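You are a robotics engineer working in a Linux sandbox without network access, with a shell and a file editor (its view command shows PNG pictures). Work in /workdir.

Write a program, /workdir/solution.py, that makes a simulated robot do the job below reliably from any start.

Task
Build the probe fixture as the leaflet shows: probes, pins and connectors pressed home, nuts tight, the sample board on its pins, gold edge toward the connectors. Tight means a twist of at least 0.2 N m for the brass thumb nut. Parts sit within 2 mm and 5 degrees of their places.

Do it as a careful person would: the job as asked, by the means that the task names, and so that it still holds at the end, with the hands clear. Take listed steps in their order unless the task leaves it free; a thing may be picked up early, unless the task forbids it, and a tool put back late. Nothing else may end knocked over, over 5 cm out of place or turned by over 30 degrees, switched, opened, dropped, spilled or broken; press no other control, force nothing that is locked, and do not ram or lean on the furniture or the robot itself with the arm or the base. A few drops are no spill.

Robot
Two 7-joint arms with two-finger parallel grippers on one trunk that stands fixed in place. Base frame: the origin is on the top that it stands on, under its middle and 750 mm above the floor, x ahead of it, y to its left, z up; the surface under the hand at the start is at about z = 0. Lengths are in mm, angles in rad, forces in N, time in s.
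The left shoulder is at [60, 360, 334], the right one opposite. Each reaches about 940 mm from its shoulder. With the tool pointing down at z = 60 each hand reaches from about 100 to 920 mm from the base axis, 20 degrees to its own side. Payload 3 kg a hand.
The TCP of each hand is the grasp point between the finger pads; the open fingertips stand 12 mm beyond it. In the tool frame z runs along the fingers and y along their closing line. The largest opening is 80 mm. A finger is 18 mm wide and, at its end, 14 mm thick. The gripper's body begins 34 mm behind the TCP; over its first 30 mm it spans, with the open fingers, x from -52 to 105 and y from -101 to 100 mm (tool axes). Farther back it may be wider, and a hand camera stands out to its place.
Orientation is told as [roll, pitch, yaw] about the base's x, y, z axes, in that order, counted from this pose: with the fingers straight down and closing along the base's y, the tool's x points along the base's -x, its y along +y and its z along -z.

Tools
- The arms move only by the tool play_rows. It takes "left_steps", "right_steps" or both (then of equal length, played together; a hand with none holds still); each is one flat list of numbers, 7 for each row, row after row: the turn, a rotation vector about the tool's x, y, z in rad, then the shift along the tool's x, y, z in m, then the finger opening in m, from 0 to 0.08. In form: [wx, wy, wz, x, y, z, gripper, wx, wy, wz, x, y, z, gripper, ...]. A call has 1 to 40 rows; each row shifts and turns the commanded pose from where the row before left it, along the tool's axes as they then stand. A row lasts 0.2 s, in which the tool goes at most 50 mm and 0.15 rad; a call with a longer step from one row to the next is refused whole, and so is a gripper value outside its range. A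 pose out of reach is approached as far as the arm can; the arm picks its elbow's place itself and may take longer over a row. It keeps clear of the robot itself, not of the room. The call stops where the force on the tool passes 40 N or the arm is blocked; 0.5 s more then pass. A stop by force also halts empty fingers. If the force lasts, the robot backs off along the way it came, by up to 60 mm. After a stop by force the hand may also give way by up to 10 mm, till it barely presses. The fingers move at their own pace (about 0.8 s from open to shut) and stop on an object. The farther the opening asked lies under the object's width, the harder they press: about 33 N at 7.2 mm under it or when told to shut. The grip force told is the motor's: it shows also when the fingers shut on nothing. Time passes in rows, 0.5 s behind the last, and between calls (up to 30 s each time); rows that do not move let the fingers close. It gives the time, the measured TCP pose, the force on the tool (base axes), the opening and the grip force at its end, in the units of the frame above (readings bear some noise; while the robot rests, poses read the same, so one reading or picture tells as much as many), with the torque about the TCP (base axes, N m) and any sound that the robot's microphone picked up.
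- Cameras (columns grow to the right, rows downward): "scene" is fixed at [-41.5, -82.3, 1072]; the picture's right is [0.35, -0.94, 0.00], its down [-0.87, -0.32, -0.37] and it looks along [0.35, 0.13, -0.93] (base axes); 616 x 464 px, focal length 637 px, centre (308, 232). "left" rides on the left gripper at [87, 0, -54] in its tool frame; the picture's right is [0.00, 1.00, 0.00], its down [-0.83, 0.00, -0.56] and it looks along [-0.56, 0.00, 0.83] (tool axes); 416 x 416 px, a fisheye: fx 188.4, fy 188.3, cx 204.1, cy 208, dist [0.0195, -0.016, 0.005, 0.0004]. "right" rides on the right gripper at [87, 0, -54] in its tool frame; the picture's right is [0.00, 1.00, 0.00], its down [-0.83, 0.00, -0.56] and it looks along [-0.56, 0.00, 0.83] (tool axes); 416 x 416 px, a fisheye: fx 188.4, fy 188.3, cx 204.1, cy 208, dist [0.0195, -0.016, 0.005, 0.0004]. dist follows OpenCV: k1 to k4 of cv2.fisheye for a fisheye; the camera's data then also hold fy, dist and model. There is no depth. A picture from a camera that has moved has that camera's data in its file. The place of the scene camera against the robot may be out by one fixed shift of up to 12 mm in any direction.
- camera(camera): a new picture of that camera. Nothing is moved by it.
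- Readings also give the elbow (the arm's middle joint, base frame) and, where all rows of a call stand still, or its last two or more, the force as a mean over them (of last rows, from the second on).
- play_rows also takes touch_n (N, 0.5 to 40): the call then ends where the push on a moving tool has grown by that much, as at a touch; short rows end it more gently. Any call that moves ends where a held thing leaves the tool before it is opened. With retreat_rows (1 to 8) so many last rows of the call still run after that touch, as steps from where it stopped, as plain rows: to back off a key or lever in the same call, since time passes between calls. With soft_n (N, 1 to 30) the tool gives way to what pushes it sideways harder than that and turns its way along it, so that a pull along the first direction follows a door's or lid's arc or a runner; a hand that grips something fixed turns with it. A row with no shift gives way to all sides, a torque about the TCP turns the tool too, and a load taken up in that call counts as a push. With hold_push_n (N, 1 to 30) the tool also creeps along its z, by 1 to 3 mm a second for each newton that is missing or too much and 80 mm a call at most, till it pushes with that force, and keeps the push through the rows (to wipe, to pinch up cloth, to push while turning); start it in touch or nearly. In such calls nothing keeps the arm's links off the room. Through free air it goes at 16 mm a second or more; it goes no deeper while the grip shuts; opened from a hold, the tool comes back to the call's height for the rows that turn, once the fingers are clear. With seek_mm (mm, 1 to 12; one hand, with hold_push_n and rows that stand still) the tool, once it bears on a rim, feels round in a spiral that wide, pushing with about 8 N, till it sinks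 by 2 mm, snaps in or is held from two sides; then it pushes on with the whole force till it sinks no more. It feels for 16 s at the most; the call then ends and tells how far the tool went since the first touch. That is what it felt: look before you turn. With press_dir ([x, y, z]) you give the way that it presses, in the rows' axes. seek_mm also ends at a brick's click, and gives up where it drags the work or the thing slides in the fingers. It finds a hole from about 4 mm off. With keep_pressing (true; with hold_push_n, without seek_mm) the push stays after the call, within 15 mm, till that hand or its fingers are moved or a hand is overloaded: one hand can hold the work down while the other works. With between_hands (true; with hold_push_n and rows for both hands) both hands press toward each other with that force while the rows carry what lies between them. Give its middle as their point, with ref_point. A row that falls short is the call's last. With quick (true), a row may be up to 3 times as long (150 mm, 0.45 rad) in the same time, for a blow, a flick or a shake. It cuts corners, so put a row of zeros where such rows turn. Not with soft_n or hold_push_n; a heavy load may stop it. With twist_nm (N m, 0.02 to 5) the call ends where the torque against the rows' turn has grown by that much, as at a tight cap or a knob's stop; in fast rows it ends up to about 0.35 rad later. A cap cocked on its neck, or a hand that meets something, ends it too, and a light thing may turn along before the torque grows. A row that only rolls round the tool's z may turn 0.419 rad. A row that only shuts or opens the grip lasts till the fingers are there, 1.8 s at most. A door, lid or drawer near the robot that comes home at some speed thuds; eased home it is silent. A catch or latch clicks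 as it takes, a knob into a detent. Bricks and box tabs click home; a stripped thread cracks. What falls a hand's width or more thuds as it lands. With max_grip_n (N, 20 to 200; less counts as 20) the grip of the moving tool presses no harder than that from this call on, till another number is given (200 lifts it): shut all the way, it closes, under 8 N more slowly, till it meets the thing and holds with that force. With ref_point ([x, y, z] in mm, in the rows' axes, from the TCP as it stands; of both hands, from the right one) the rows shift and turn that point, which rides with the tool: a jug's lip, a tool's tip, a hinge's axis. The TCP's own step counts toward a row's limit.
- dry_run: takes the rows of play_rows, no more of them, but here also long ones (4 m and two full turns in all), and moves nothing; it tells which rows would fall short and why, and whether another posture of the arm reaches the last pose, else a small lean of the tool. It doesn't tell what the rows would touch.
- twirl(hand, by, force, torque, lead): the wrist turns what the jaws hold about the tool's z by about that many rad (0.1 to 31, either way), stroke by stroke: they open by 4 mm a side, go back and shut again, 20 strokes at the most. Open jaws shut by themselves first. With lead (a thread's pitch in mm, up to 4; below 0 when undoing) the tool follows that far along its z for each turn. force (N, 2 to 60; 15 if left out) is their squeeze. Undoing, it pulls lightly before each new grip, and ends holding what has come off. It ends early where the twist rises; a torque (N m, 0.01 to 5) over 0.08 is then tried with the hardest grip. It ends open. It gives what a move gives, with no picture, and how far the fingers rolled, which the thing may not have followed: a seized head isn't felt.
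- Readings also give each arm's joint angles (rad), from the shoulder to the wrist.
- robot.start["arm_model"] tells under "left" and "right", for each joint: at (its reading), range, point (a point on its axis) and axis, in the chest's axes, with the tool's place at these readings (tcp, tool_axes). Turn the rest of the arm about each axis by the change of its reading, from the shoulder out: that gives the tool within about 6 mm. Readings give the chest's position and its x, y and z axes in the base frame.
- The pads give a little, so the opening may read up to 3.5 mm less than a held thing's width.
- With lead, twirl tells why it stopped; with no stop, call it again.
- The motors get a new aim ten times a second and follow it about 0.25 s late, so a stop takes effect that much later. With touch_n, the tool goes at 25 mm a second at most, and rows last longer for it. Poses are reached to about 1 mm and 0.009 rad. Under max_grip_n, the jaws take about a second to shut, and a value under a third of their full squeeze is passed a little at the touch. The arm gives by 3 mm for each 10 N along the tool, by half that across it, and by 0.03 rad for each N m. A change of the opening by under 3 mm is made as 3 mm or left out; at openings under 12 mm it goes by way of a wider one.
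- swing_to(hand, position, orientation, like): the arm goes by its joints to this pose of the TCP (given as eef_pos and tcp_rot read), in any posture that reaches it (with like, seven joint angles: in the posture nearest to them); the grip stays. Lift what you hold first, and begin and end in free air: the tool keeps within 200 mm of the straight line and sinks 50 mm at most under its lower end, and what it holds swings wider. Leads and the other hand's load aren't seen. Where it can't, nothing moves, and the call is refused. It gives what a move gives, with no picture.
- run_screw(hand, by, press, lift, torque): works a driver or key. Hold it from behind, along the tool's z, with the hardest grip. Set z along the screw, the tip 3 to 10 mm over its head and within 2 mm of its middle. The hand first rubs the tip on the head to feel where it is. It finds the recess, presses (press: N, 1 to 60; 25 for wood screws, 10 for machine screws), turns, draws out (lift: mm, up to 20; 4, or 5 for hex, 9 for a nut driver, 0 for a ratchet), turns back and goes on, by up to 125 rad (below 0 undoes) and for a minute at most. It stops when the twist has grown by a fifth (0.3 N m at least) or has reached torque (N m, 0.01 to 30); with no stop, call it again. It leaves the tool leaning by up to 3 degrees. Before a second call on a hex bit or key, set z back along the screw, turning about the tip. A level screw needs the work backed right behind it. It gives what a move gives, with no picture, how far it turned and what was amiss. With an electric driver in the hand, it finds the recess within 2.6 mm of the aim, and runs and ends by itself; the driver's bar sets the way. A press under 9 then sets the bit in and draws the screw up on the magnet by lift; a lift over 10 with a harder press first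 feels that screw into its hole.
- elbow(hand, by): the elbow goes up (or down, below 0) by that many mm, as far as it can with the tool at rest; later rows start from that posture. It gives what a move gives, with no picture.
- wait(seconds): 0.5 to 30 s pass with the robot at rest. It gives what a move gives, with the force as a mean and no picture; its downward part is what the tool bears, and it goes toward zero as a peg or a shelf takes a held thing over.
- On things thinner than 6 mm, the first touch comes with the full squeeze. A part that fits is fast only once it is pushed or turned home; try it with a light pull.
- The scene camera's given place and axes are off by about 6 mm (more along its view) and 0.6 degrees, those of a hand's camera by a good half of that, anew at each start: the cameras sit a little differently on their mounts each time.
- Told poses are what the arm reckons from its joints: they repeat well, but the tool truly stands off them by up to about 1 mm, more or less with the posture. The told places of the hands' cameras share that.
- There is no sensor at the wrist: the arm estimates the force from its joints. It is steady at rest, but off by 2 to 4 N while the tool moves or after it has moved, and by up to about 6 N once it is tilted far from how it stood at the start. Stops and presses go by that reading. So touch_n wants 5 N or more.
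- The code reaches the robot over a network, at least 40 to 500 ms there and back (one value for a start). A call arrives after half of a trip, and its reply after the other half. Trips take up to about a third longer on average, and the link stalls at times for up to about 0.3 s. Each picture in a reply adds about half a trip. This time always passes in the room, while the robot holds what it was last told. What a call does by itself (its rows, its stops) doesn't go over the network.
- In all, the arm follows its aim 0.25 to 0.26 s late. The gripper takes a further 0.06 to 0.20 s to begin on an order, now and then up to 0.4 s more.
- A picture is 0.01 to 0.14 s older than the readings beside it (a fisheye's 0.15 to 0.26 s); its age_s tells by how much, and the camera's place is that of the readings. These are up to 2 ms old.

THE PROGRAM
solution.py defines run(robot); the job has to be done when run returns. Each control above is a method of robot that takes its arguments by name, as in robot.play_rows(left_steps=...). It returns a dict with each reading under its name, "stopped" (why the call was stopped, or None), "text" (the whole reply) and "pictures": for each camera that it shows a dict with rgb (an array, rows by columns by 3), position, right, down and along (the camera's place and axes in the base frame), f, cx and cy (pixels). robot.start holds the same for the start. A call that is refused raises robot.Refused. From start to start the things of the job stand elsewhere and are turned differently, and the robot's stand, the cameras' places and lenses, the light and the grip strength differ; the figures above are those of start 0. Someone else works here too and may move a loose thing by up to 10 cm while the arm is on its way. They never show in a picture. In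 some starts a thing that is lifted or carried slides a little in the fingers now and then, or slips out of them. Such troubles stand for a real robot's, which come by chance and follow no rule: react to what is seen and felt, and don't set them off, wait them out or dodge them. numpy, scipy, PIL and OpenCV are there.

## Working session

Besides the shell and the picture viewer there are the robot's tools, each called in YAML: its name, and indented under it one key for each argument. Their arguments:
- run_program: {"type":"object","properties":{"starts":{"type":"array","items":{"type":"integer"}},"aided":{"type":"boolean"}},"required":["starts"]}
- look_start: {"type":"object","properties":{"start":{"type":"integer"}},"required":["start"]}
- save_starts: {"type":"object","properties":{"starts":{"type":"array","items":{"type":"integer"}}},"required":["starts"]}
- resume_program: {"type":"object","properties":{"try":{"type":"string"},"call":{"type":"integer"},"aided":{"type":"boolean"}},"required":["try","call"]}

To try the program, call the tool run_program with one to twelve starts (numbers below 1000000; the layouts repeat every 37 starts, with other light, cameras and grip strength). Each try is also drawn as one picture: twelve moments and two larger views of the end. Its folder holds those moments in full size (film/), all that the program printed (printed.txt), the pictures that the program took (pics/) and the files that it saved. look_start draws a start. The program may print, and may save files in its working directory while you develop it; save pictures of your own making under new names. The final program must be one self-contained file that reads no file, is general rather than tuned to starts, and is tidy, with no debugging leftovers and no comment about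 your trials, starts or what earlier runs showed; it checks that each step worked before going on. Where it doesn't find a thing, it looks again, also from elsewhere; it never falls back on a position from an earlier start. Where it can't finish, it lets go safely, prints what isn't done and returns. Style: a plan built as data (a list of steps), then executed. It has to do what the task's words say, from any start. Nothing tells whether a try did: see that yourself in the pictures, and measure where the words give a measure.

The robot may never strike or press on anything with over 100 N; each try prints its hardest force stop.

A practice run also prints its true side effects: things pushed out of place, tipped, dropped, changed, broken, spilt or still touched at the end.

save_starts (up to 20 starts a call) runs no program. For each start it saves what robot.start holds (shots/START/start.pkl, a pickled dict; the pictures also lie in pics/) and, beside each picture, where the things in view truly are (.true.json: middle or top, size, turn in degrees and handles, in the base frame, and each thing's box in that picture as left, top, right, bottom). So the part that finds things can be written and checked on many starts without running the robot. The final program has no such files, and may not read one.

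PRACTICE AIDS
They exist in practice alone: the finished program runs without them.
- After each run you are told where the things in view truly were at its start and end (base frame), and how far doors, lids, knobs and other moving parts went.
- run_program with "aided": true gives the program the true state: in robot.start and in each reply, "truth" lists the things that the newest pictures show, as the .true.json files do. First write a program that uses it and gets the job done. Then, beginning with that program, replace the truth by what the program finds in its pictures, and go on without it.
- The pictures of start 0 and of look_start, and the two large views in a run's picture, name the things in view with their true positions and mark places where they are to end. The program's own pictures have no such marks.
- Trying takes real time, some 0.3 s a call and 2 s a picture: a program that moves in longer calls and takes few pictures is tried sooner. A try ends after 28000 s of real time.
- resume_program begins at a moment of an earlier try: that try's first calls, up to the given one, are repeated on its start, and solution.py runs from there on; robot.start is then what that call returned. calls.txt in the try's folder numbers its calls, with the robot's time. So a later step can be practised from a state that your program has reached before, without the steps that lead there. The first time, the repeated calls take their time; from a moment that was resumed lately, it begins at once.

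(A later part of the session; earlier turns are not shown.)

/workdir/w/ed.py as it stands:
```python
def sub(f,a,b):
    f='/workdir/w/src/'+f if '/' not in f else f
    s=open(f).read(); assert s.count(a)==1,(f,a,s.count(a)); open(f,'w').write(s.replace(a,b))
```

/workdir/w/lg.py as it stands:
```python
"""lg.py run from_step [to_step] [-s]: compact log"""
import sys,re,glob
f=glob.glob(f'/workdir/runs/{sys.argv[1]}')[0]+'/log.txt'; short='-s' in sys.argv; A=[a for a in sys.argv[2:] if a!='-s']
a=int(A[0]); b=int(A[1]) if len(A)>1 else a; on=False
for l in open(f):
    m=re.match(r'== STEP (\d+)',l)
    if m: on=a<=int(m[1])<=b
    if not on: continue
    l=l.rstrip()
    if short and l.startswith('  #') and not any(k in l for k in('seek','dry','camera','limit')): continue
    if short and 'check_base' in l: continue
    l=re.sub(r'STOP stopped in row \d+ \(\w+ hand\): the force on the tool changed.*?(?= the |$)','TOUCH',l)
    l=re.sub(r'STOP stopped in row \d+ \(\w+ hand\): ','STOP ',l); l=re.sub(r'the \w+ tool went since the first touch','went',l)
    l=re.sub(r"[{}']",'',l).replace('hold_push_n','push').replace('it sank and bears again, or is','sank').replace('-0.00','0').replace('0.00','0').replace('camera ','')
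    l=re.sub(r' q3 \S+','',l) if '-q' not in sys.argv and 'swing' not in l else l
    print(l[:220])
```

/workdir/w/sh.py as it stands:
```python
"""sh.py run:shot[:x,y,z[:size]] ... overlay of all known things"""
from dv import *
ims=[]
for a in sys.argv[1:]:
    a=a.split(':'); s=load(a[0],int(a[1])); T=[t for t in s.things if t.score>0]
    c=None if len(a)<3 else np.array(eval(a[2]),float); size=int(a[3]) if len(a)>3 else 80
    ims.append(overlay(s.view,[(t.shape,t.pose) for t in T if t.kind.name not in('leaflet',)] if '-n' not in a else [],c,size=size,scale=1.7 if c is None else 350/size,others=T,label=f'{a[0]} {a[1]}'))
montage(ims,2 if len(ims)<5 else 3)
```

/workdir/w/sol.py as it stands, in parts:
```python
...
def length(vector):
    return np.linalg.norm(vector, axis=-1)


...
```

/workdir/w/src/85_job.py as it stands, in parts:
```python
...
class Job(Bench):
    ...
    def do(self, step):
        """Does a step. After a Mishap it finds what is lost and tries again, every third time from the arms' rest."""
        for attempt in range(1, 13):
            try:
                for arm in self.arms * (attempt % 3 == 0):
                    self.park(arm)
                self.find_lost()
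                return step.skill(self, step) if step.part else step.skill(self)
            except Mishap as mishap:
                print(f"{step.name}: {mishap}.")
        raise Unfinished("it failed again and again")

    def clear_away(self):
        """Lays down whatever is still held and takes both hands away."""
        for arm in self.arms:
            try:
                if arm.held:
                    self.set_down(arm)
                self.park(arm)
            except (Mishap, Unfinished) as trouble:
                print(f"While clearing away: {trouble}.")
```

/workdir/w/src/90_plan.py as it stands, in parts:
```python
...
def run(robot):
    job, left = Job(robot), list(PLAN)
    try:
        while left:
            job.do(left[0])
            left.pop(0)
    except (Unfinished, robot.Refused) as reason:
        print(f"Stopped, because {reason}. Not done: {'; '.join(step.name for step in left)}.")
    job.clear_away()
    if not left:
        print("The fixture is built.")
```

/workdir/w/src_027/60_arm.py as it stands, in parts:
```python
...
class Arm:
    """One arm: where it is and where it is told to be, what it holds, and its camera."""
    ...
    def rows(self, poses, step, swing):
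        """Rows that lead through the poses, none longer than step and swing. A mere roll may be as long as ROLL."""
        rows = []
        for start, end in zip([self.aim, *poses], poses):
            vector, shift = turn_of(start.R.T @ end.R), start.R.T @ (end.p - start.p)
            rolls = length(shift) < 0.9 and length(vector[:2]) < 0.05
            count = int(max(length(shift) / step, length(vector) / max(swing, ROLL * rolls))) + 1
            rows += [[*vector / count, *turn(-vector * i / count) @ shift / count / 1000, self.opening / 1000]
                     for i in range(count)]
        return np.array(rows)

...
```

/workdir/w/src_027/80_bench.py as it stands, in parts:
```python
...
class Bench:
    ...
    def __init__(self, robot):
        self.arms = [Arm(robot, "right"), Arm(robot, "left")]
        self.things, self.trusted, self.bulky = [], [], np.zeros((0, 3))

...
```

```bash
cd /workdir/w && cat > e.py <<'EOF'
from ed import sub
sub('60_arm.py','length(vector[:2]) < 0.05','length(vector[:2]) < min(0.045, 0.2 * length(vector))')
sub('85_job.py','''            except Mishap as mishap:
                print(f"{step.name}: {mishap}.")''','''            except (Mishap, self.refused) as mishap:
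                print(f"{step.name}: {mishap}.")''')
sub('85_job.py','except (Mishap, Unfinished) as trouble','except (Mishap, Unfinished, self.refused) as trouble')
sub('80_bench.py','''        self.arms = [Arm(robot, "right"), Arm(robot, "left")]
''','''        self.arms, self.refused = [Arm(robot, "right"), Arm(robot, "left")], robot.Refused
''')
sub('90_plan.py','except (Unfinished, robot.Refused) as reason','except Unfinished as reason')
EOF
python3 e.py; python3 lg.py 027_start5 10 10 -q | cut -c1-200 | grep -v "check_base\|^  #[0-9]* [0-9]*s [lr] [0-9]r  " 
```

```text
== STEP 10 the green connector at (45, -66) after call 267 at 413s
WAY 25.3 green connector (391.4,-175.0,13.1) t90.0 y54.6 | r c8.3 g0.0SNATCH w21 t1 z21 play4 | RELAY
  #269 426s r 22r  (384.2,-197.5,77.7) (0.01,0,1.06) F (0,-1,2) Mz0.14 o25.2 g0 q7 -0.63 q3 0.03
  #270 426s right shot 54
   grasp: green connector 0.47 (392.1,-174.2,13.2) t90.1 y54.6
  #271 428s r 4r touch_n: 6 (384.4,-196.6,53.5) (0.01,0,1.06) F (-2,0,4) Mz0.24 o25.2 g0 q7 -0.67 q3 -0.01
  #272 430s r 5r touch_n: 6 (383.9,-195.8,21.0) (0.01,0,1.06) F (-1,0,2) Mz0.12 o25.2 g0 q7 -0.68 q3 0.02
DO set_down
  #276 437s r 17r  (426.8,65.6,63.8) (0.01,0.01,1.59) F (-1,-0,0) Mz0.26 o19.2 g38 q7 -0.66 q3 0.12
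  #277 441s r 19r touch_n: 6 (426.6,65.2,14.1) (0.01,0.01,1.59) F (-2,0,3) Mz0.26 o19.2 g38 q7 -0.64 q3 0.10 STOP the force on the tool change
MISHAP the green connector was laid where it can be gripped better
DO hunt
  #281 446s r 10r  (427.4,98.1,110.1) (0,0,1.57) F (-2,1,0) Mz0.23 o79.9 g0 q7 -0.59 q3 0.16
  #282 446s right shot 55
  #284 451s r 20r  (417.2,87.9,110.1) (0,0,-3.14) F (-0,0,1) Mz0.21 o79.9 g0 q7 -2.05 q3 0.38
  #285 451s right shot 56
DO look_closer
  #287 459s r 32r  (442.0,87.2,97.1) (0,0,0) F (-0,-1,1) Mz0.14 o79.9 g0 q7 0.84 q3 -0.04
  #288 459s right shot 57
  #291 462s right shot 58
NOTE green connector 0.59 (423.8,87.0,7.1) t90.0 y84.8
WAY 17.6 green connector (423.8,87.0,7.1) t90.0 y84.8 | r c0.3 g2.2 w34 t0 z14 play13 | RELAY
  #293 484s r 30r  (425.0,87.0,69.5) (0,0,3.04) F (-1,1,2) Mz0.19 o47.0 g0 q7 -1.95 q3 0.31
  #294 484s right shot 59
   grasp: green connector 0.66 (423.1,87.4,7.0) t89.7 y85.1
  #295 486s r 4r touch_n: 6 (425.4,87.1,47.0) (0,0,3.05) F (-1,0,2) Mz0.17 o47.0 g0 q7 -1.94 q3 0.29
  #296 488s r 5r touch_n: 6 (425.2,86.9,13.9) (0,0,3.05) F (-0,0,2) Mz0.23 o47.0 g0 q7 -1.92 q3 0.26
DO set_down
  #300 496s r 22r  (428.5,89.2,63.3) (0,0,1.49) F (1,2,1) Mz0.12 o33.1 g38 q7 -0.53 q3 0.11
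  #301 500s r 19r touch_n: 6 (428.0,89.5,16.9) (0,0,1.49) F (-1,1,3) Mz0.18 o33.1 g39 q7 -0.51 q3 0.09 STOP the force on the tool change
  #302 501s r 3r touch_n: 6 (428.1,89.4,16.9) (0,0,1.49) F (-2,0,3) Mz0.18 o33.1 g38 q7 -0.51 q3 0.09 TOUCH
MISHAP the green connector was laid where it can be gripped better
  #306 510s r 32r  (255.9,-739.7,337.9) (0,0,-0.01) F (-1,-0,1) Mz0.20 o40.1 g0 q7 -0.79 q3 -0.73
DO hunt
  #308 517s l 26r  (440.3,86.6,113.0) (-0.01,0,0) F (-0,0,1) Mz0.18 o79.9 g0 q7 0.82 q3 0.59
  #309 517s left shot 60
  #311 522s l 20r  (428.1,76.6,110.7) (0,-0.01,-1.57) F (-2,2,0) Mz0.19 o79.9 g0 q7 -0.67 q3 0.71
  #312 522s left shot 61
DO look_closer
  #314 526s l swing_to hand: left, position: [428.1719282746525, 76.92768193820191, 160.31660549538654], orientation: [0.0, 0.0, -1.5707963267948966], like: [0.655672116809535, 0.077, 0.0, 2.517, -0.0
  #316 530s l 20r  (415.4,84.9,95.2) (0,0,-3.14) F (-2,2,-0) Mz0.35 o79.9 g0 q7 -2.44 q3 0.11
  #317 530s left shot 62
  #319 534s l 13r  (416.8,79.4,95.6) (0,0,-2.62) F (-3,2,0) Mz0.34 o79.9 g0 q7 -1.90 q3 0.12
  #320 534s left shot 63
NOTE green connector 0.51 (427.4,91.3,6.5) t90.0 y-4.3
WAY 14.7 green connector (427.4,91.3,6.5) t90.0 y-4.3 | l c4.3 g3.0 w34 t15 z13 play13 | r c2.5 g0.0 w13 t0 z62 play7 HANDOVER
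  #322 546s l 18r  (429.0,105.7,66.5) (0,-0.26,-1.65) F (-1,1,1) Mz0.28 o47.0 g0 q7 -1.83 q3 0.16
  #323 546s left shot 64
   grasp: green connector 0.64 (427.3,90.9,6.5) t89.8 y-4.9
  #324 548s l 4r touch_n: 6 (428.0,99.5,45.5) (0,-0.26,-1.66) F (-1,2,3) Mz0.33 o47.0 g0 q7 -1.89 q3 0.20
  #325 550s l 5r touch_n: 6 (427.1,91.3,14.4) (0,-0.26,-1.66) F (-2,2,6) Mz0.36 o46.8 g0 q7 -1.96 q3 0.27
DO hand_over
  #329 556s l 13r  (350.7,0.2,260.2) (-0.01,-0.91,-1.56) F (-2,2,2) Mz0.10 o33.1 g38 q7 -2.16 q3 0.10
  #330 556s left shot 65
HOLD (350.6,-5.4,255.3) t53.3 y-0.0 tcp in part (0.1,7.3,12.4) lean (-105.7,-0.1) best 0.48
  #332 559s r swing_to hand: right, position: [256.600804608528, -739.7175201152132, 338.2854425346904], orientation: [0.0, 0.0, 0.0], like: [-1.0930528570934608, -0.504, -0.0, 2.431, -0.368, 1.124, -
  #334 567s r 35r  (351.2,-58.6,294.2) (-0.94,0,3.14) F (-3,1,1) Mz-0.02 o23.0 g0 q7 -3.61 q3 0.02
  #335 567s right shot 66
  #336 568s r 4r touch_n: 6 (351.3,-40.3,280.7) (-0.94,0,3.14) F (-3,2,1) Mz-0.07 o23.0 g0 q7 -3.65 q3 -0.22
  #337 571s r 5r touch_n: 6 (351.8,-14.0,261.8) (-0.94,0,3.14) F (-2,0,3) Mz0.06 o23.0 g0 q7 -3.66 q3 -1.04
  #342 581s l 27r  (259.9,740.4,339.9) (0,0,0) F (-2,-1,3) Mz0.13 o40.3 g0 q7 -0.93 q3 -0.45
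  #344 583s r swing_to hand: right, position: [351.02228253813854, -13.925067846549641, 261.62812585423814], orientation: [-0.9304903900743033, 035184717828136147, 3.1395457935889093], like: [0.871141
  #345 583s dry right hand would fall short: row 6 (row 6: the arm would meet the other arm; short by 63.0 mm and 0.192 rad; another posture of the arm reaches the last pose)
MISHAP the right arm doesnt reach the place in that posture
  #347 585s r swing_to hand: right, position: [351.02228253813854, -13.925067846549641, 261.62812585423814], orientation: [-0.9304903900743033, 035184717828136147, 3.1395457935889093], like: [0.871141
  #348 585s dry right hand would fall short: row 6 (row 6: the arm would meet the other arm; short by 63.0 mm and 0.192 rad; another posture of the arm reaches the last pose)
MISHAP the right arm doesnt reach the place in that posture
  #350 587s r swing_to hand: right, position: [351.02228253813854, -13.925067846549641, 261.62812585423814], orientation: [-0.9304903900743033, 035184717828136147, 3.1395457935889093], like: [0.871141
  #351 587s dry right hand would fall short: row 6 (row 6: the arm would meet the other arm; short by 63.0 mm and 0.192 rad; another posture of the arm reaches the last pose)
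MISHAP the right arm doesnt reach the place in that posture
  #353 595s r 35r  (260.2,-739.8,340.0) (0,0,0) F (-1,0,0) Mz0.23 o12.2 g38 q7 -0.88 q3 -0.56
DO set_down
  #355 602s r 32r  (427.3,85.9,74.4) (0,0,1.57) F (-2,-0,2) Mz0.17 o12.2 g38 q7 -0.50 q3 0.30
  #356 606s r 19r touch_n: 6 (427.2,86.0,28.5) (0,0,1.57) F (-1,-1,1) Mz0.04 o12.2 g38 q7 -0.47 q3 0.25 STOP the force on the tool change
  #357 607s r 3r touch_n: 6 (427.2,86.1,28.5) (0,0,1.57) F (-1,-1,1) Mz0.05 o12.2 g39 q7 -0.47 q3 0.26 TOUCH
MISHAP the green connector didnt go home
DO hunt
  #362 613s right shot 67
  #364 618s r 20r  (416.9,86.4,109.4) (0,0,-3.14) F (-0,0,2) Mz0.19 o79.4 g0 q7 -1.94 q3 0.58
  #365 618s right shot 68
NOTE green connector 0.65 (427.5,85.5,14.8) t0.0 y-89.5
WAY 6.1 green connector (427.5,85.5,14.8) t0.0 y-89.5 | l c1.5 g1.6 w13 t30 z26 play13 | l c3.0 g1.6 w13 t30 z62 play7
  #367 627s r 29r  (259.4,-740.3,338.5) (0,0,0) F (0,1,-0) Mz0.17 o79.4 g0 q7 -1.07 q3 -0.05
  #369 634s l 29r  (428.2,58.3,73.9) (0.01,0.52,-1.55) F (-2,0,0) Mz0.12 o26.2 g0 q7 -0.25 q3 0.55
  #370 634s left shot 69
   grasp: green connector 0.64 (426.7,85.1,14.7) t0.0 y89.9
  #371 636s l 4r touch_n: 6 (427.6,68.5,54.3) (0.01,0.52,-1.57) F (-4,0,0) Mz0.08 o26.2 g0 q7 -0.23 q3 0.52
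  #372 638s l 5r touch_n: 6 (427.3,85.5,26.4) (0.01,0.52,-1.57) F (-4,1,1) Mz-0.02 o26.2 g0 q7 -0.20 q3 0.48
  #376 645s l 21r  (226.9,251.1,159.6) (0,0.52,-0.31) F (-1,1,-0) Mz0.20 o12.2 g38 q7 -0.07 q3 0.50
  #377 645s left shot 70
HOLD (228.4,250.6,145.6) t1.0 y162.1 tcp in part (1.4,-0.0,28.0) lean (0.0,-30.7) best 0.64
  #379 647s left shot 71
HOLD (226.2,250.6,70.6) t0.2 y162.2 tcp in part (1.2,-0.1,27.8) lean (0.0,-30.9) best 0.60
  #381 651s l 9r touch_n: 6 (226.6,251.0,71.4) (0,0.53,-0.31) F (-3,2,1) Mz0.62 o12.2 g38 q7 0.03 q3 0.55 TOUCH
  #382 654s l 15r touch_n: 30 (227.2,250.9,63.6) (0,0.53,-0.31) F (-4,1,3) Mz0.22 o12.2 g38 q7 0.05 q3 0.55 TOUCH
  #386 658s left shot 72
   as_seen: green connector 0.67 (226.4,250.9,52.5) t0.1 y162.4
   as_seen: green connector 0.66 (226.1,251.0,53.7) t0.1 y162.5
   as_seen: green connector 0.57 (226.0,251.0,55.5) t0.1 y162.5
```

```bash
cd /workdir/w && python3 lg.py 027_start8 15 15 -q | cut -c1-200 | grep -v "^  #[0-9]* [0-9]*s [lr] [0-9]r  " | head -70
```

```text
== STEP 15 the plate at (0, 20) after call 359 at 559s
WAY 9.6 plate (408.0,569.9,26.8) t16.6 y-2.8 | l c0.7 g7.8 w43 t2 z50 play13 | l c1.2 g7.8 w43 t15 z84 play7
  #361 564s l 20r  (406.3,531.4,105.1) (0,0.03,1.52) F (-2,-1,1) Mz0.13 o56.0 g0 q7 0.98 q3 -0.23
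  #362 564s left shot 74
   grasp: plate 0.68 (409.1,569.0,26.5) t16.9 y177.1 TRUE (409,570,25) t17 y-3
  #363 566s l 4r touch_n: 6 (407.3,530.2,82.3) (0,0.03,1.52) F (-1,-0,2) Mz0.11 o56.0 g0 q7 0.93 q3 -0.20
  #364 568s l 5r touch_n: 6 (407.1,528.2,49.8) (0,0.03,1.52) F (-1,-0,1) Mz0.09 o56.0 g0 q7 0.84 q3 -0.13
  #368 577s l 24r  (393.9,364.0,219.5) (-0.13,0.07,-0.94) F (-1,-0,-2) Mz0.18 o43.7 g35 q7 -0.81 q3 -0.39
  #369 582s l 23r  (381.6,215.2,159.8) (0,-0.26,-3.14) F (-1,-2,-2) Mz0.05 o43.7 g35 q7 -2.75 q3 -0.65
  #370 582s left shot 75
HOLD (335.8,215.1,148.8) t0.6 y-90.1 TRUE (335,215,147) t1 y90 tcp in part (-0.1,45.9,19.6) lean (-15.4,-0.1) best 0.55
   check_base: base 0.42 (315.2,215.1,39.7) t0.0 y-90.0 TRUE (315,215,40) t0 y-90
  #372 584s left shot 76
HOLD (335.7,215.7,111.6) t0.5 y-90.0 TRUE (335,216,110) t0 y90 tcp in part (-0.1,46.1,19.6) lean (-15.5,-0.1) best 0.55
   check_base: base 0.28 (315.1,214.9,39.9) t0.0 y-90.0 TRUE (315,215,40) t0 y-90
   check_base: base 0.28 (315.2,214.9,39.9) t0.0 y-89.7 TRUE (315,215,40) t0 y-90
   check_base: base 0.07 (307.0,213.4,39.5) t0.0 y-82.5 TRUE (315,215,40) t0 y-90
  #374 589s l 10r touch_n: 6 (381.5,215.8,84.9) (0,-0.27,-3.14) F (-1,-1,-2) Mz0.11 o43.7 g34 q7 -3.00 q3 -0.61 TOUCH
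  #377 592s left shot 77
   check_base: base 0.02 (315.4,214.9,39.9) t0.0 y-89.7 TRUE (315,215,40) t0 y-90
   check_base: base 0 (331.2,216.6,39.7) t0.0 y-91.8 TRUE (315,215,40) t0 y-90
   check_base: base 0.01 (336.8,200.9,39.5) t0.0 y-93.0 TRUE (315,215,40) t0 y-90
MISHAP the base doesnt seem to be where it was
DO hunt
  #379 595s l swing_to hand: left, position: [381.5, 215.8, 160.0], orientation: [0.0, -0.27, -3.1399999999999997], like: [0.4215084846306256, -0.166, -0.0, 2.698, 05, 0.829, -2.718491515369375] (381.
  #381 600s l 20r  (314.5,181.0,146.2) (0,0.35,-1.57) F (-1,-2,-0) Mz0.02 o79.6 g0 q7 -0.67 q3 0.46
  #382 600s left shot 78
  #384 604s l 15r  (347.6,233.7,199.8) (0,0,-2.62) F (-1,-0,1) Mz0.08 o79.6 g0 q7 -2.14 q3 -0.11
  #385 604s left shot 79
NOTE base 0.57 (314.7,215.5,39.7) t0.0 y-89.9 TRUE (315,215,40) t0 y-90
```

```bash
cd /workdir/w && python3 lg.py 027_start17 14 14 -q | cut -c1-200 | grep -v "check_base" | head -70; python3 lg.py 027_start23 4 4 | cut -c1-170 | grep -v "^  #[0-9]* [0-9]*s [lr] [0-9]r  "
```

```text
== STEP 14 the spacer at (-86, 58) after call 377 at 619s
WAY 15.6 spacer (458.5,-206.3,10.2) t90.0 y-64.5 | r c6.2 g2.2 w17 t0 z14 play13 | l c1.0 g1.7 w17 t15 z65 play7 HANDOVER
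  #379 654s r 25r  (462.8,-214.4,69.1) (0,0,2.02) F (-0,-1,-0) Mz0.31 o29.6 g0 q7 -1.73 q3 -0.08
  #380 654s right shot 86
   grasp: spacer 0.47 (459.3,-206.6,10.2) t90.2 y116.3 TRUE (459,-206,8) t90 y26
  #381 656s r 4r touch_n: 6 (462.7,-214.4,47.3) (0,0,2.03) F (-1,-1,0) Mz0.39 o29.6 g0 q7 -1.78 q3 -0.10
  #382 657s r 5r touch_n: 6 (462.9,-214.0,46.5) (0,0,2.03) F (-0,1,1) Mz0.35 o29.6 g0 q7 -1.77 q3 -0.10 TOUCH
  #383 658s r 5r touch_n: 6 (463.2,-213.9,46.1) (0,0,2.03) F (-1,0,-0) Mz0.25 o29.6 g0 q7 -1.77 q3 -0.09 TOUCH
  #384 659s r 1r  (463.3,-213.8,46.3) (0,0,2.03) F (-0,0,-1) Mz0.26 o29.6 g0 q7 -1.77 q3 -0.09
  #385 660s r 3r  (462.9,-214.0,69.6) (0,0,2.03) F (-1,-0,-0) Mz0.21 o29.6 g0 q7 -1.75 q3 -0.12
MISHAP the fingers didnt get hold of the spacer
DO hunt
  #387 663s r 9r  (454.3,-197.8,110.1) (0,0,2.09) F (1,-0,-0) Mz0.24 o80.0 g0 q7 -1.71 q3 -0.12
  #388 663s right shot 87
  #390 668s r 20r  (468.5,-201.5,110.4) (0,0.01,0.52) F (0,-1,1) Mz0.21 o80.0 g0 q7 -0.17 q3 -0.07
  #391 668s right shot 88
NOTE spacer 0.43 (456.7,-200.9,5.1) t0.0 y2.2 TRUE (459,-206,8) t90 y26
WAY 3.6 spacer (456.7,-200.9,5.1) t0.0 y2.2 | r c1.8 g1.6 w17 t0 z24 play13 | r c0.2 g1.6 w17 t0 z68 play7
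  #393 677s r 15r  (456.5,-201.5,79.2) (0,0,1.35) F (-1,-1,1) Mz0.25 o30.4 g0 q7 -1.02 q3 -0.11
  #394 677s right shot 89
   grasp: spacer 0.20 (456.7,-202.0,5.1) t0.1 y-102.7 TRUE (459,-206,8) t90 y26
  #395 679s r 4r touch_n: 6 (457.0,-202.3,57.6) (0,0,1.35) F (-0,0,1) Mz0.33 o30.4 g0 q7 -1.04 q3 -0.09
  #396 681s r 5r touch_n: 6 (457.2,-202.6,25.1) (0,0,1.35) F (-1,-2,-0) Mz0.44 o30.4 g0 q7 -1.06 q3 -0.06
  #397 682s r 1r  (458.9,-202.4,28.9) (0,0,1.35) F (1,-1,9) Mz0.22 o0.0 g21 q7 -1.05 q3 -0.06
  #398 684s r 1r  (458.6,-202.3,29.0) (0,0,1.35) F (-1,-0,-0) Mz0.22 o30.0 g0 q7 -1.05 q3 -0.06
  #399 685s r 5r  (456.9,-202.1,74.5) (0,0,1.35) F (-0,-1,-1) Mz0.15 o30.0 g0 q7 -1.02 q3 -0.10
MISHAP the fingers didnt get hold of the spacer
  #401 690s r 20r  (259.2,-739.1,341.5) (0,0,0) F (0,-1,-0) Mz0.47 o30.0 g0 q7 -0.82 q3 -0.67
DO hunt
  #402 692s r 1r  (259.2,-739.1,341.5) (0,0,0) F (0,-1,-0) Mz0.47 o80.0 g0 q7 -0.82 q3 -0.67
  #403 694s r swing_to hand: right, position: [259.5014938653671, -739.5307055219531, 340.89701226926576], orientation: [0.0, 0.0, 0.0], like: [-1.0865224858917033, -0.475, -0.0, 2.424, -0.323, 1.121,
  #405 698s r 21r  (466.8,-202.0,110.0) (0,0,0) F (-0,-1,0) Mz0.35 o80.0 g0 q7 0.60 q3 0.78
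  #406 698s right shot 90
  #407 700s r 2r  (466.6,-201.8,160.1) (0,0,0) F (-0,0,-1) Mz0.07 o80.0 g0 q7 0.34 q3 0.90
  #408 702s r swing_to hand: right, position: [467.01903044402826, -202.01911284216652, 160.0], orientation: [0.0, 0.0, 0.0], like: [0.37037233267561254, -0.028, 0.0, 2.609, 0.045, 0.548, 0.3703723326
  #410 707s r 19r  (456.5,-191.1,110.0) (0,0,1.57) F (-1,-0,-1) Mz0.27 o80.0 g0 q7 -1.06 q3 0.48
  #411 707s right shot 91
DO look_closer
  #413 711s r 15r  (468.2,-205.8,131.8) (0,0,2.62) F (-1,-1,-0) Mz0.38 o80.0 g0 q7 -2.22 q3 0.45
  #414 711s right shot 92
  #416 714s r 9r  (428.8,-183.4,127.6) (0,0.35,2.62) F (-2,0,1) Mz0.30 o80.0 g0 q7 -1.28 q3 0.75
  #417 714s right shot 93
NOTE spacer 0.85 (457.2,-206.9,9.9) t90.0 y-102.2 TRUE (457,-207,8) t90 y-13
WAY 14.2 spacer (457.2,-206.9,9.9) t90.0 y-102.2 | l c1.9 g3.0 w17 t15 z17 play13 | r c1.3 g3.1 w17 t30 z68 play7 HANDOVER
  #419 750s r 27r  (259.7,-739.9,340.5) (0,0,0) F (-1,-0,-1) Mz0.11 o80.0 g0 q7 -0.92 q3 -0.47
  #421 759s l 35r  (459.2,-192.4,70.7) (0,-0.27,-1.78) F (1,-1,-0) Mz-0.06 o29.6 g0 q7 -1.02 q3 0.23
  #422 759s left shot 94
   grasp: spacer 0.83 (456.6,-206.4,9.9) t90.0 y-87.9 TRUE (457,-207,8) t90 y-13
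  #423 761s l 4r touch_n: 6 (458.1,-196.4,48.8) (0,-0.26,-1.81) F (-0,-0,-0) Mz0.03 o29.6 g0 q7 -1.04 q3 0.23
  #424 763s l 5r touch_n: 6 (456.9,-204.7,17.6) (0,-0.26,-1.81) F (-1,0,-1) Mz0.08 o29.6 g0 q7 -1.06 q3 0.21
  #425 764s l 1r  (456.9,-204.8,17.6) (0,-0.26,-1.81) F (-1,-0,-1) Mz0.04 o16.0 g29 q7 -1.06 q3 0.21
  #426 765s l 4r  (456.6,-205.2,47.1) (0,-0.26,-1.81) F (0,-0,-1) Mz-0.14 o16.0 g29 q7 -1.04 q3 0.21
DO hand_over
  #428 769s l 14r  (350.0,-0.1,259.9) (0.44,-0.82,-2.24) F (-0,-1,-0) Mz-0.07 o16.0 g29 q7 -2.53 q3 0.61
  #429 769s left shot 95
HOLD (349.7,-5.9,255.0) t123.1 y93.1 TRUE (349,-8,254) t57 y-19 tcp in part (7.4,-0.1,16.2) lean (-0.0,75.0) best 0.20
  #431 777s r 35r  (347.0,-62.7,299.7) (-0.90,-0.02,-3.06) F (-4,-4,-2) Mz-0.19 o27.7 g0 q7 -3.36 q3 -0.61
  #432 777s right shot 96
  #433 779s r 4r touch_n: 6 (344.9,-46.6,286.1) (-0.90,-0.02,-3.06) F (-2,-3,-1) Mz0.20 o27.7 g0 q7 -3.44 q3 -0.65
  #434 782s r 5r touch_n: 6 (342.9,-21.3,266.3) (-0.90,-0.02,-3.06) F (-4,-2,1) Mz-0.29 o27.7 g0 q7 -3.58 q3 -0.72
  #435 782s r 1r  (342.9,-21.5,266.0) (-0.90,-0.02,-3.06) F (-4,-3,1) Mz-0.21 o16.0 g29 q7 -3.58 q3 -0.72
  #436 784s l 1r  (349.9,0.2,260.2) (0.44,-0.82,-2.24) F (0,-1,0) Mz-0.05 o23.0 g0 q7 -2.53 q3 0.61
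  #437 785s l 6r  (355.9,54.6,303.0) (0.44,-0.82,-2.24) F (-1,-1,-0) Mz-0.01 o23.0 g0 q7 -2.43 q3 0.46
  #439 792s l 27r  (261.3,740.6,339.9) (0,0,0) F (1,-0,-1) Mz0.27 o23.0 g0 q7 -1.08 q3 -0.02
  #440 792s r 1r  (342.9,-21.3,266.2) (-0.90,-0.02,-3.06) F (-3,-2,1) Mz-0.14 o16.0 g29 q7 -3.58 q3 -0.72
  #441 794s r swing_to hand: right, position: [342.85100277866997, -21.06518059215686, 265.80180761836493], orientation: [-0.9062156696541692, -0.023904603335143104, -3.0561876820235065], like: [0.875
  #443 798s r 19r  (166.7,83.3,159.8) (0,-0.52,1.71) F (-1,-2,0) Mz0.07 o16.0 g30 q7 -1.83 q3 -0.98
  #444 798s right shot 97
HOLD (166.5,85.3,141.0) t0.2 y-82.1 TRUE (167,85,140) t0 y-82 tcp in part (2.0,-0.1,33.3) lean (-0.0,30.0) best 0.48
  #445 800s r 3r  (166.3,83.7,121.3) (0,-0.52,1.70) F (-0,-2,0) Mz0.30 o16.0 g29 q7 -2.00 q3 -0.97
== STEP 4 the blue probe at (0, 3) after call 132 at 202s
WAY 1.5 blue probe (243.0,-109.5,32.5) t0.0 y-90.4 | l c0.7 g0.0 w11 t0 z34 play13 | l c0.8 g0.0 w11 t0 z61 play7
  #134 206s l 13r  (242.1,-109.7,88.6) (0,0,-1.58) F (-1,-0,0) Mz-0.23 o24.0 g0 q7 -0.14
  #135 206s left shot 32
   grasp: blue probe 0.60 (242.3,-108.8,32.4) t0.2 y-90.6 TRUE (243,-110,32) t0 y-90
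  #136 208s l 4r touch_n: 6 (242.4,-108.9,67.1) (0,0,-1.58) F (-1,-1,2) Mz-0.12 o24.0 g0 q7 -0.11
  #137 210s l 5r touch_n: 6 (242.3,-108.9,34.2) (0,0,-1.58) F (-1,-1,1) Mz-0.07 o24.0 g0 q7 -0.06
  #141 216s l 16r  (231.4,66.1,160.0) (0,0,-0.41) F (-2,-2,-0) Mz-0.17 o10.0 g23 q7 0.43
  #142 216s left shot 33
HOLD (231.3,66.2,158.3) t0.3 y-23.4 TRUE (232,66,158) t0 y-23 tcp in part (0.1,-0.0,24.3) lean (-0.0,-0.0) best 0.34
   check_base: base 0.68 (232.0,69.0,39.2) t0.0 y156.8 TRUE (233,69,40) t0 y157
  #144 218s left shot 34
HOLD (231.1,65.5,77.8) t0.2 y-23.5 TRUE (232,65,77) t0 y-23 tcp in part (0.1,-0.2,24.2) lean (-0.0,-0.0) best 0.31
   check_base: base 0.60 (232.7,68.7,39.5) t0.0 y156.7 TRUE (233,69,40) t0 y157
  #146 222s l 9r touch_n: 6 (231.8,66.1,68.5) (0,0,-0.41) F (1,-1,1) Mz-0.14 o10.0 g23 q7 0.83 TOUCH
  #147 224s l 14r touch_n: 21 (232.0,65.5,63.9) (0,-0.01,-0.41) F (-2,-1,3) Mz-0.13 o10.0 g23 q7 0.90 TOUCH
  #148 234s l 8r push: 17, seek_mm: 3 (229.5,67.5,61.1) (-0.02,-0.01,-0.41) F (-0,-1,2) Mz-0.18 o10.0 g23 q7 0.90 STOP sank went: [-2.3, 1.7, -2.9]
  #152 237s left shot 35
HOLD (232.1,66.0,82.7) t0.2 y-23.4 TRUE (233,66,81) t2 y-8 tcp in part (0.2,-0.2,18.7) lean (-0.0,-0.0) best 0.35
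   check_base: base 0.58 (233.0,68.7,39.2) t0.0 y156.7 TRUE (233,69,40) t0 y157
  #154 240s l 9r touch_n: 6 (232.1,65.5,66.8) (0,0,-0.41) F (-2,-0,0) Mz-0.10 o10.0 g23 q7 0.86 TOUCH
  #156 242s l 9r touch_n: 6 (232.1,66.5,66.3) (0,0,-0.41) F (-1,-0,-1) Mz0.01 o10.0 g24 q7 0.86 TOUCH
  #158 245s l 9r touch_n: 6 (231.1,66.0,65.6) (0.01,0.01,-0.40) F (-1,-1,-0) Mz-0.19 o10.0 g23 q7 0.87 TOUCH
  #160 247s l 9r touch_n: 6 (231.9,65.9,65.3) (0,0,-0.41) F (-3,3,2) Mz0.01 o10.0 g22 q7 0.86 TOUCH
  #162 250s l 9r touch_n: 6 (234.0,64.5,66.0) (0,0,-0.41) F (-2,-1,-1) Mz-0.07 o10.0 g23 q7 0.86 TOUCH
  #164 252s l 9r touch_n: 6 (232.1,65.8,65.1) (0,0,-0.41) F (-1,-1,0) Mz0.05 o10.0 g23 q7 0.87 TOUCH
  #166 255s l 9r touch_n: 6 (233.6,65.3,65.3) (0,0,-0.40) F (-0,-1,-0) Mz-0.10 o10.0 g23 q7 0.87 TOUCH
  #168 257s l 9r touch_n: 6 (232.8,65.4,65.4) (0,0.01,-0.41) F (-0,-1,1) Mz-0.03 o10.0 g23 q7 0.86 TOUCH
  #170 260s l 9r touch_n: 6 (231.3,64.8,65.3) (0,-0.01,-0.41) F (-1,-1,-0) Mz-0.14 o10.0 g23 q7 0.91 TOUCH
  #172 262s l 9r touch_n: 6 (232.3,64.9,65.1) (0,0.01,-0.41) F (0,-0,2) Mz-0.13 o10.0 g23 q7 0.86 TOUCH
  #175 264s left shot 36
HOLD (231.6,65.9,77.5) t0.2 y-23.4 TRUE (233,65,77) t6 y-8 tcp in part (0.1,-0.1,18.5) lean (-0.0,-0.0) best 0.32
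   check_base: base 0.57 (232.9,68.6,39.7) t0.0 y156.7 TRUE (233,69,40) t0 y157
  #177 267s l 9r touch_n: 6 (231.6,66.2,62.5) (0,0,-0.41) F (-1,-0,1) Mz0.03 o10.0 g23 q7 0.89 TOUCH
  #178 271s l 13r touch_n: 21 (231.3,66.3,53.8) (0,-0.01,-0.41) F (-0,2,18) Mz-0.11 o10.2 g23 q7 0.98  heard: snap
  #182 274s left shot 37
   check_base: base 0.64 (232.5,69.0,39.5) t0.0 y156.7 TRUE (233,69,40) t0 y157
   as_seen: blue probe 0.43 (231.4,66.2,58.5) t0.1 y-23.3 TRUE (232,66,59) t1 y-9
   as_seen: blue probe 0.31 (231.3,66.2,61.8) t0.1 y-23.3 TRUE (232,66,59) t1 y-9
   as_seen: blue probe 0.14 (231.3,66.2,65.4) t0.1 y-23.3 TRUE (232,66,59) t1 y-9
```

```bash
cd /workdir/w && export OMP_NUM_THREADS=1 && grep "NOTE" /workdir/runs/027_start17/log.txt | head -30 | cut -c1-150; python3 sh.py 027_start17:86 027_start17:87 027_start17:88 027_start8:77
```

```text
NOTE base 0.57 (235.0,163.1,39.5) t0.0 y82.4 TRUE (235,163,40) t0 y83
NOTE leaflet 0.82 (652.4,81.0,104.9) t60.0 y-93.7
NOTE plate 0.60 (318.8,470.6,27.9) t0.0 y3.6 TRUE (319,471,27) t0 y4
NOTE board 0.56 (326.2,359.7,28.4) t0.0 y3.7 TRUE (327,360,28) t0 y4
NOTE tray 0.69 (335.4,-85.1,11.2) t0.0 y-90.1
NOTE red probe 0.46 (289.6,-9.8,31.9) t0.0 y-92.7 TRUE (289,-10,32) t0 y-90
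NOTE red probe 0.49 (242.5,-109.1,32.1) t0.0 y-92.1 TRUE (243,-110,32) t0 y-90
NOTE red probe 0.48 (288.7,-109.7,31.9) t0.0 y-95.3 TRUE (289,-110,32) t0 y-90
NOTE blue probe 0.45 (243.6,-9.6,32.4) t0.0 y-89.4 TRUE (243,-10,32) t0 y-90
NOTE blue probe 0.43 (243.2,-59.4,32.1) t0.0 y-94.8 TRUE (243,-60,32) t0 y-90
NOTE blue probe 0.45 (288.9,-59.9,31.9) t0.0 y-97.4 TRUE (289,-60,32) t0 y-90
NOTE pin 0.48 (243.5,-159.6,37.1) t0.0 y-92.0 TRUE (243,-160,38) t0 y-90
NOTE pin 0.41 (288.8,-159.8,37.2) t0.0 y-91.1 TRUE (289,-160,38) t0 y-90
NOTE nut 0.67 (334.7,-59.7,14.9) t0.0 y-14.8
NOTE nut 0.64 (335.1,-10.1,15.0) t0.0 y-8.2
NOTE nut 0.62 (334.8,-109.8,15.2) t0.0 y-7.6
NOTE nut 0.61 (334.5,-159.9,15.2) t0.0 y7.5
NOTE spacer 0.54 (444.4,9.5,22.2) t0.0 y-9.2 TRUE (444,10,22) t0 y20
NOTE green connector 0.50 (389.7,-152.3,21.6) t0.0 y-73.2
NOTE spacer 0.52 (380.5,-10.0,21.6) t0.0 y-1.7 TRUE (381,-10,22) t0 y-90
NOTE grey connector 0.30 (402.1,-82.1,21.3) t0.0 y35.2 TRUE (402,-82,21) t0 y35
NOTE spacer 0.81 (458.5,-206.3,10.2) t90.0 y-64.5 TRUE (459,-206,8) t90 y26
NOTE spacer 0.66 (130.6,-159.9,14.4) t0.0 y-9.1 TRUE (130,-160,15) t0 y-65
NOTE spacer 0.43 (456.7,-200.9,5.1) t0.0 y2.2 TRUE (459,-206,8) t90 y26
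NOTE spacer 0.85 (457.2,-206.9,9.9) t90.0 y-102.2 TRUE (457,-207,8) t90 y-13
```

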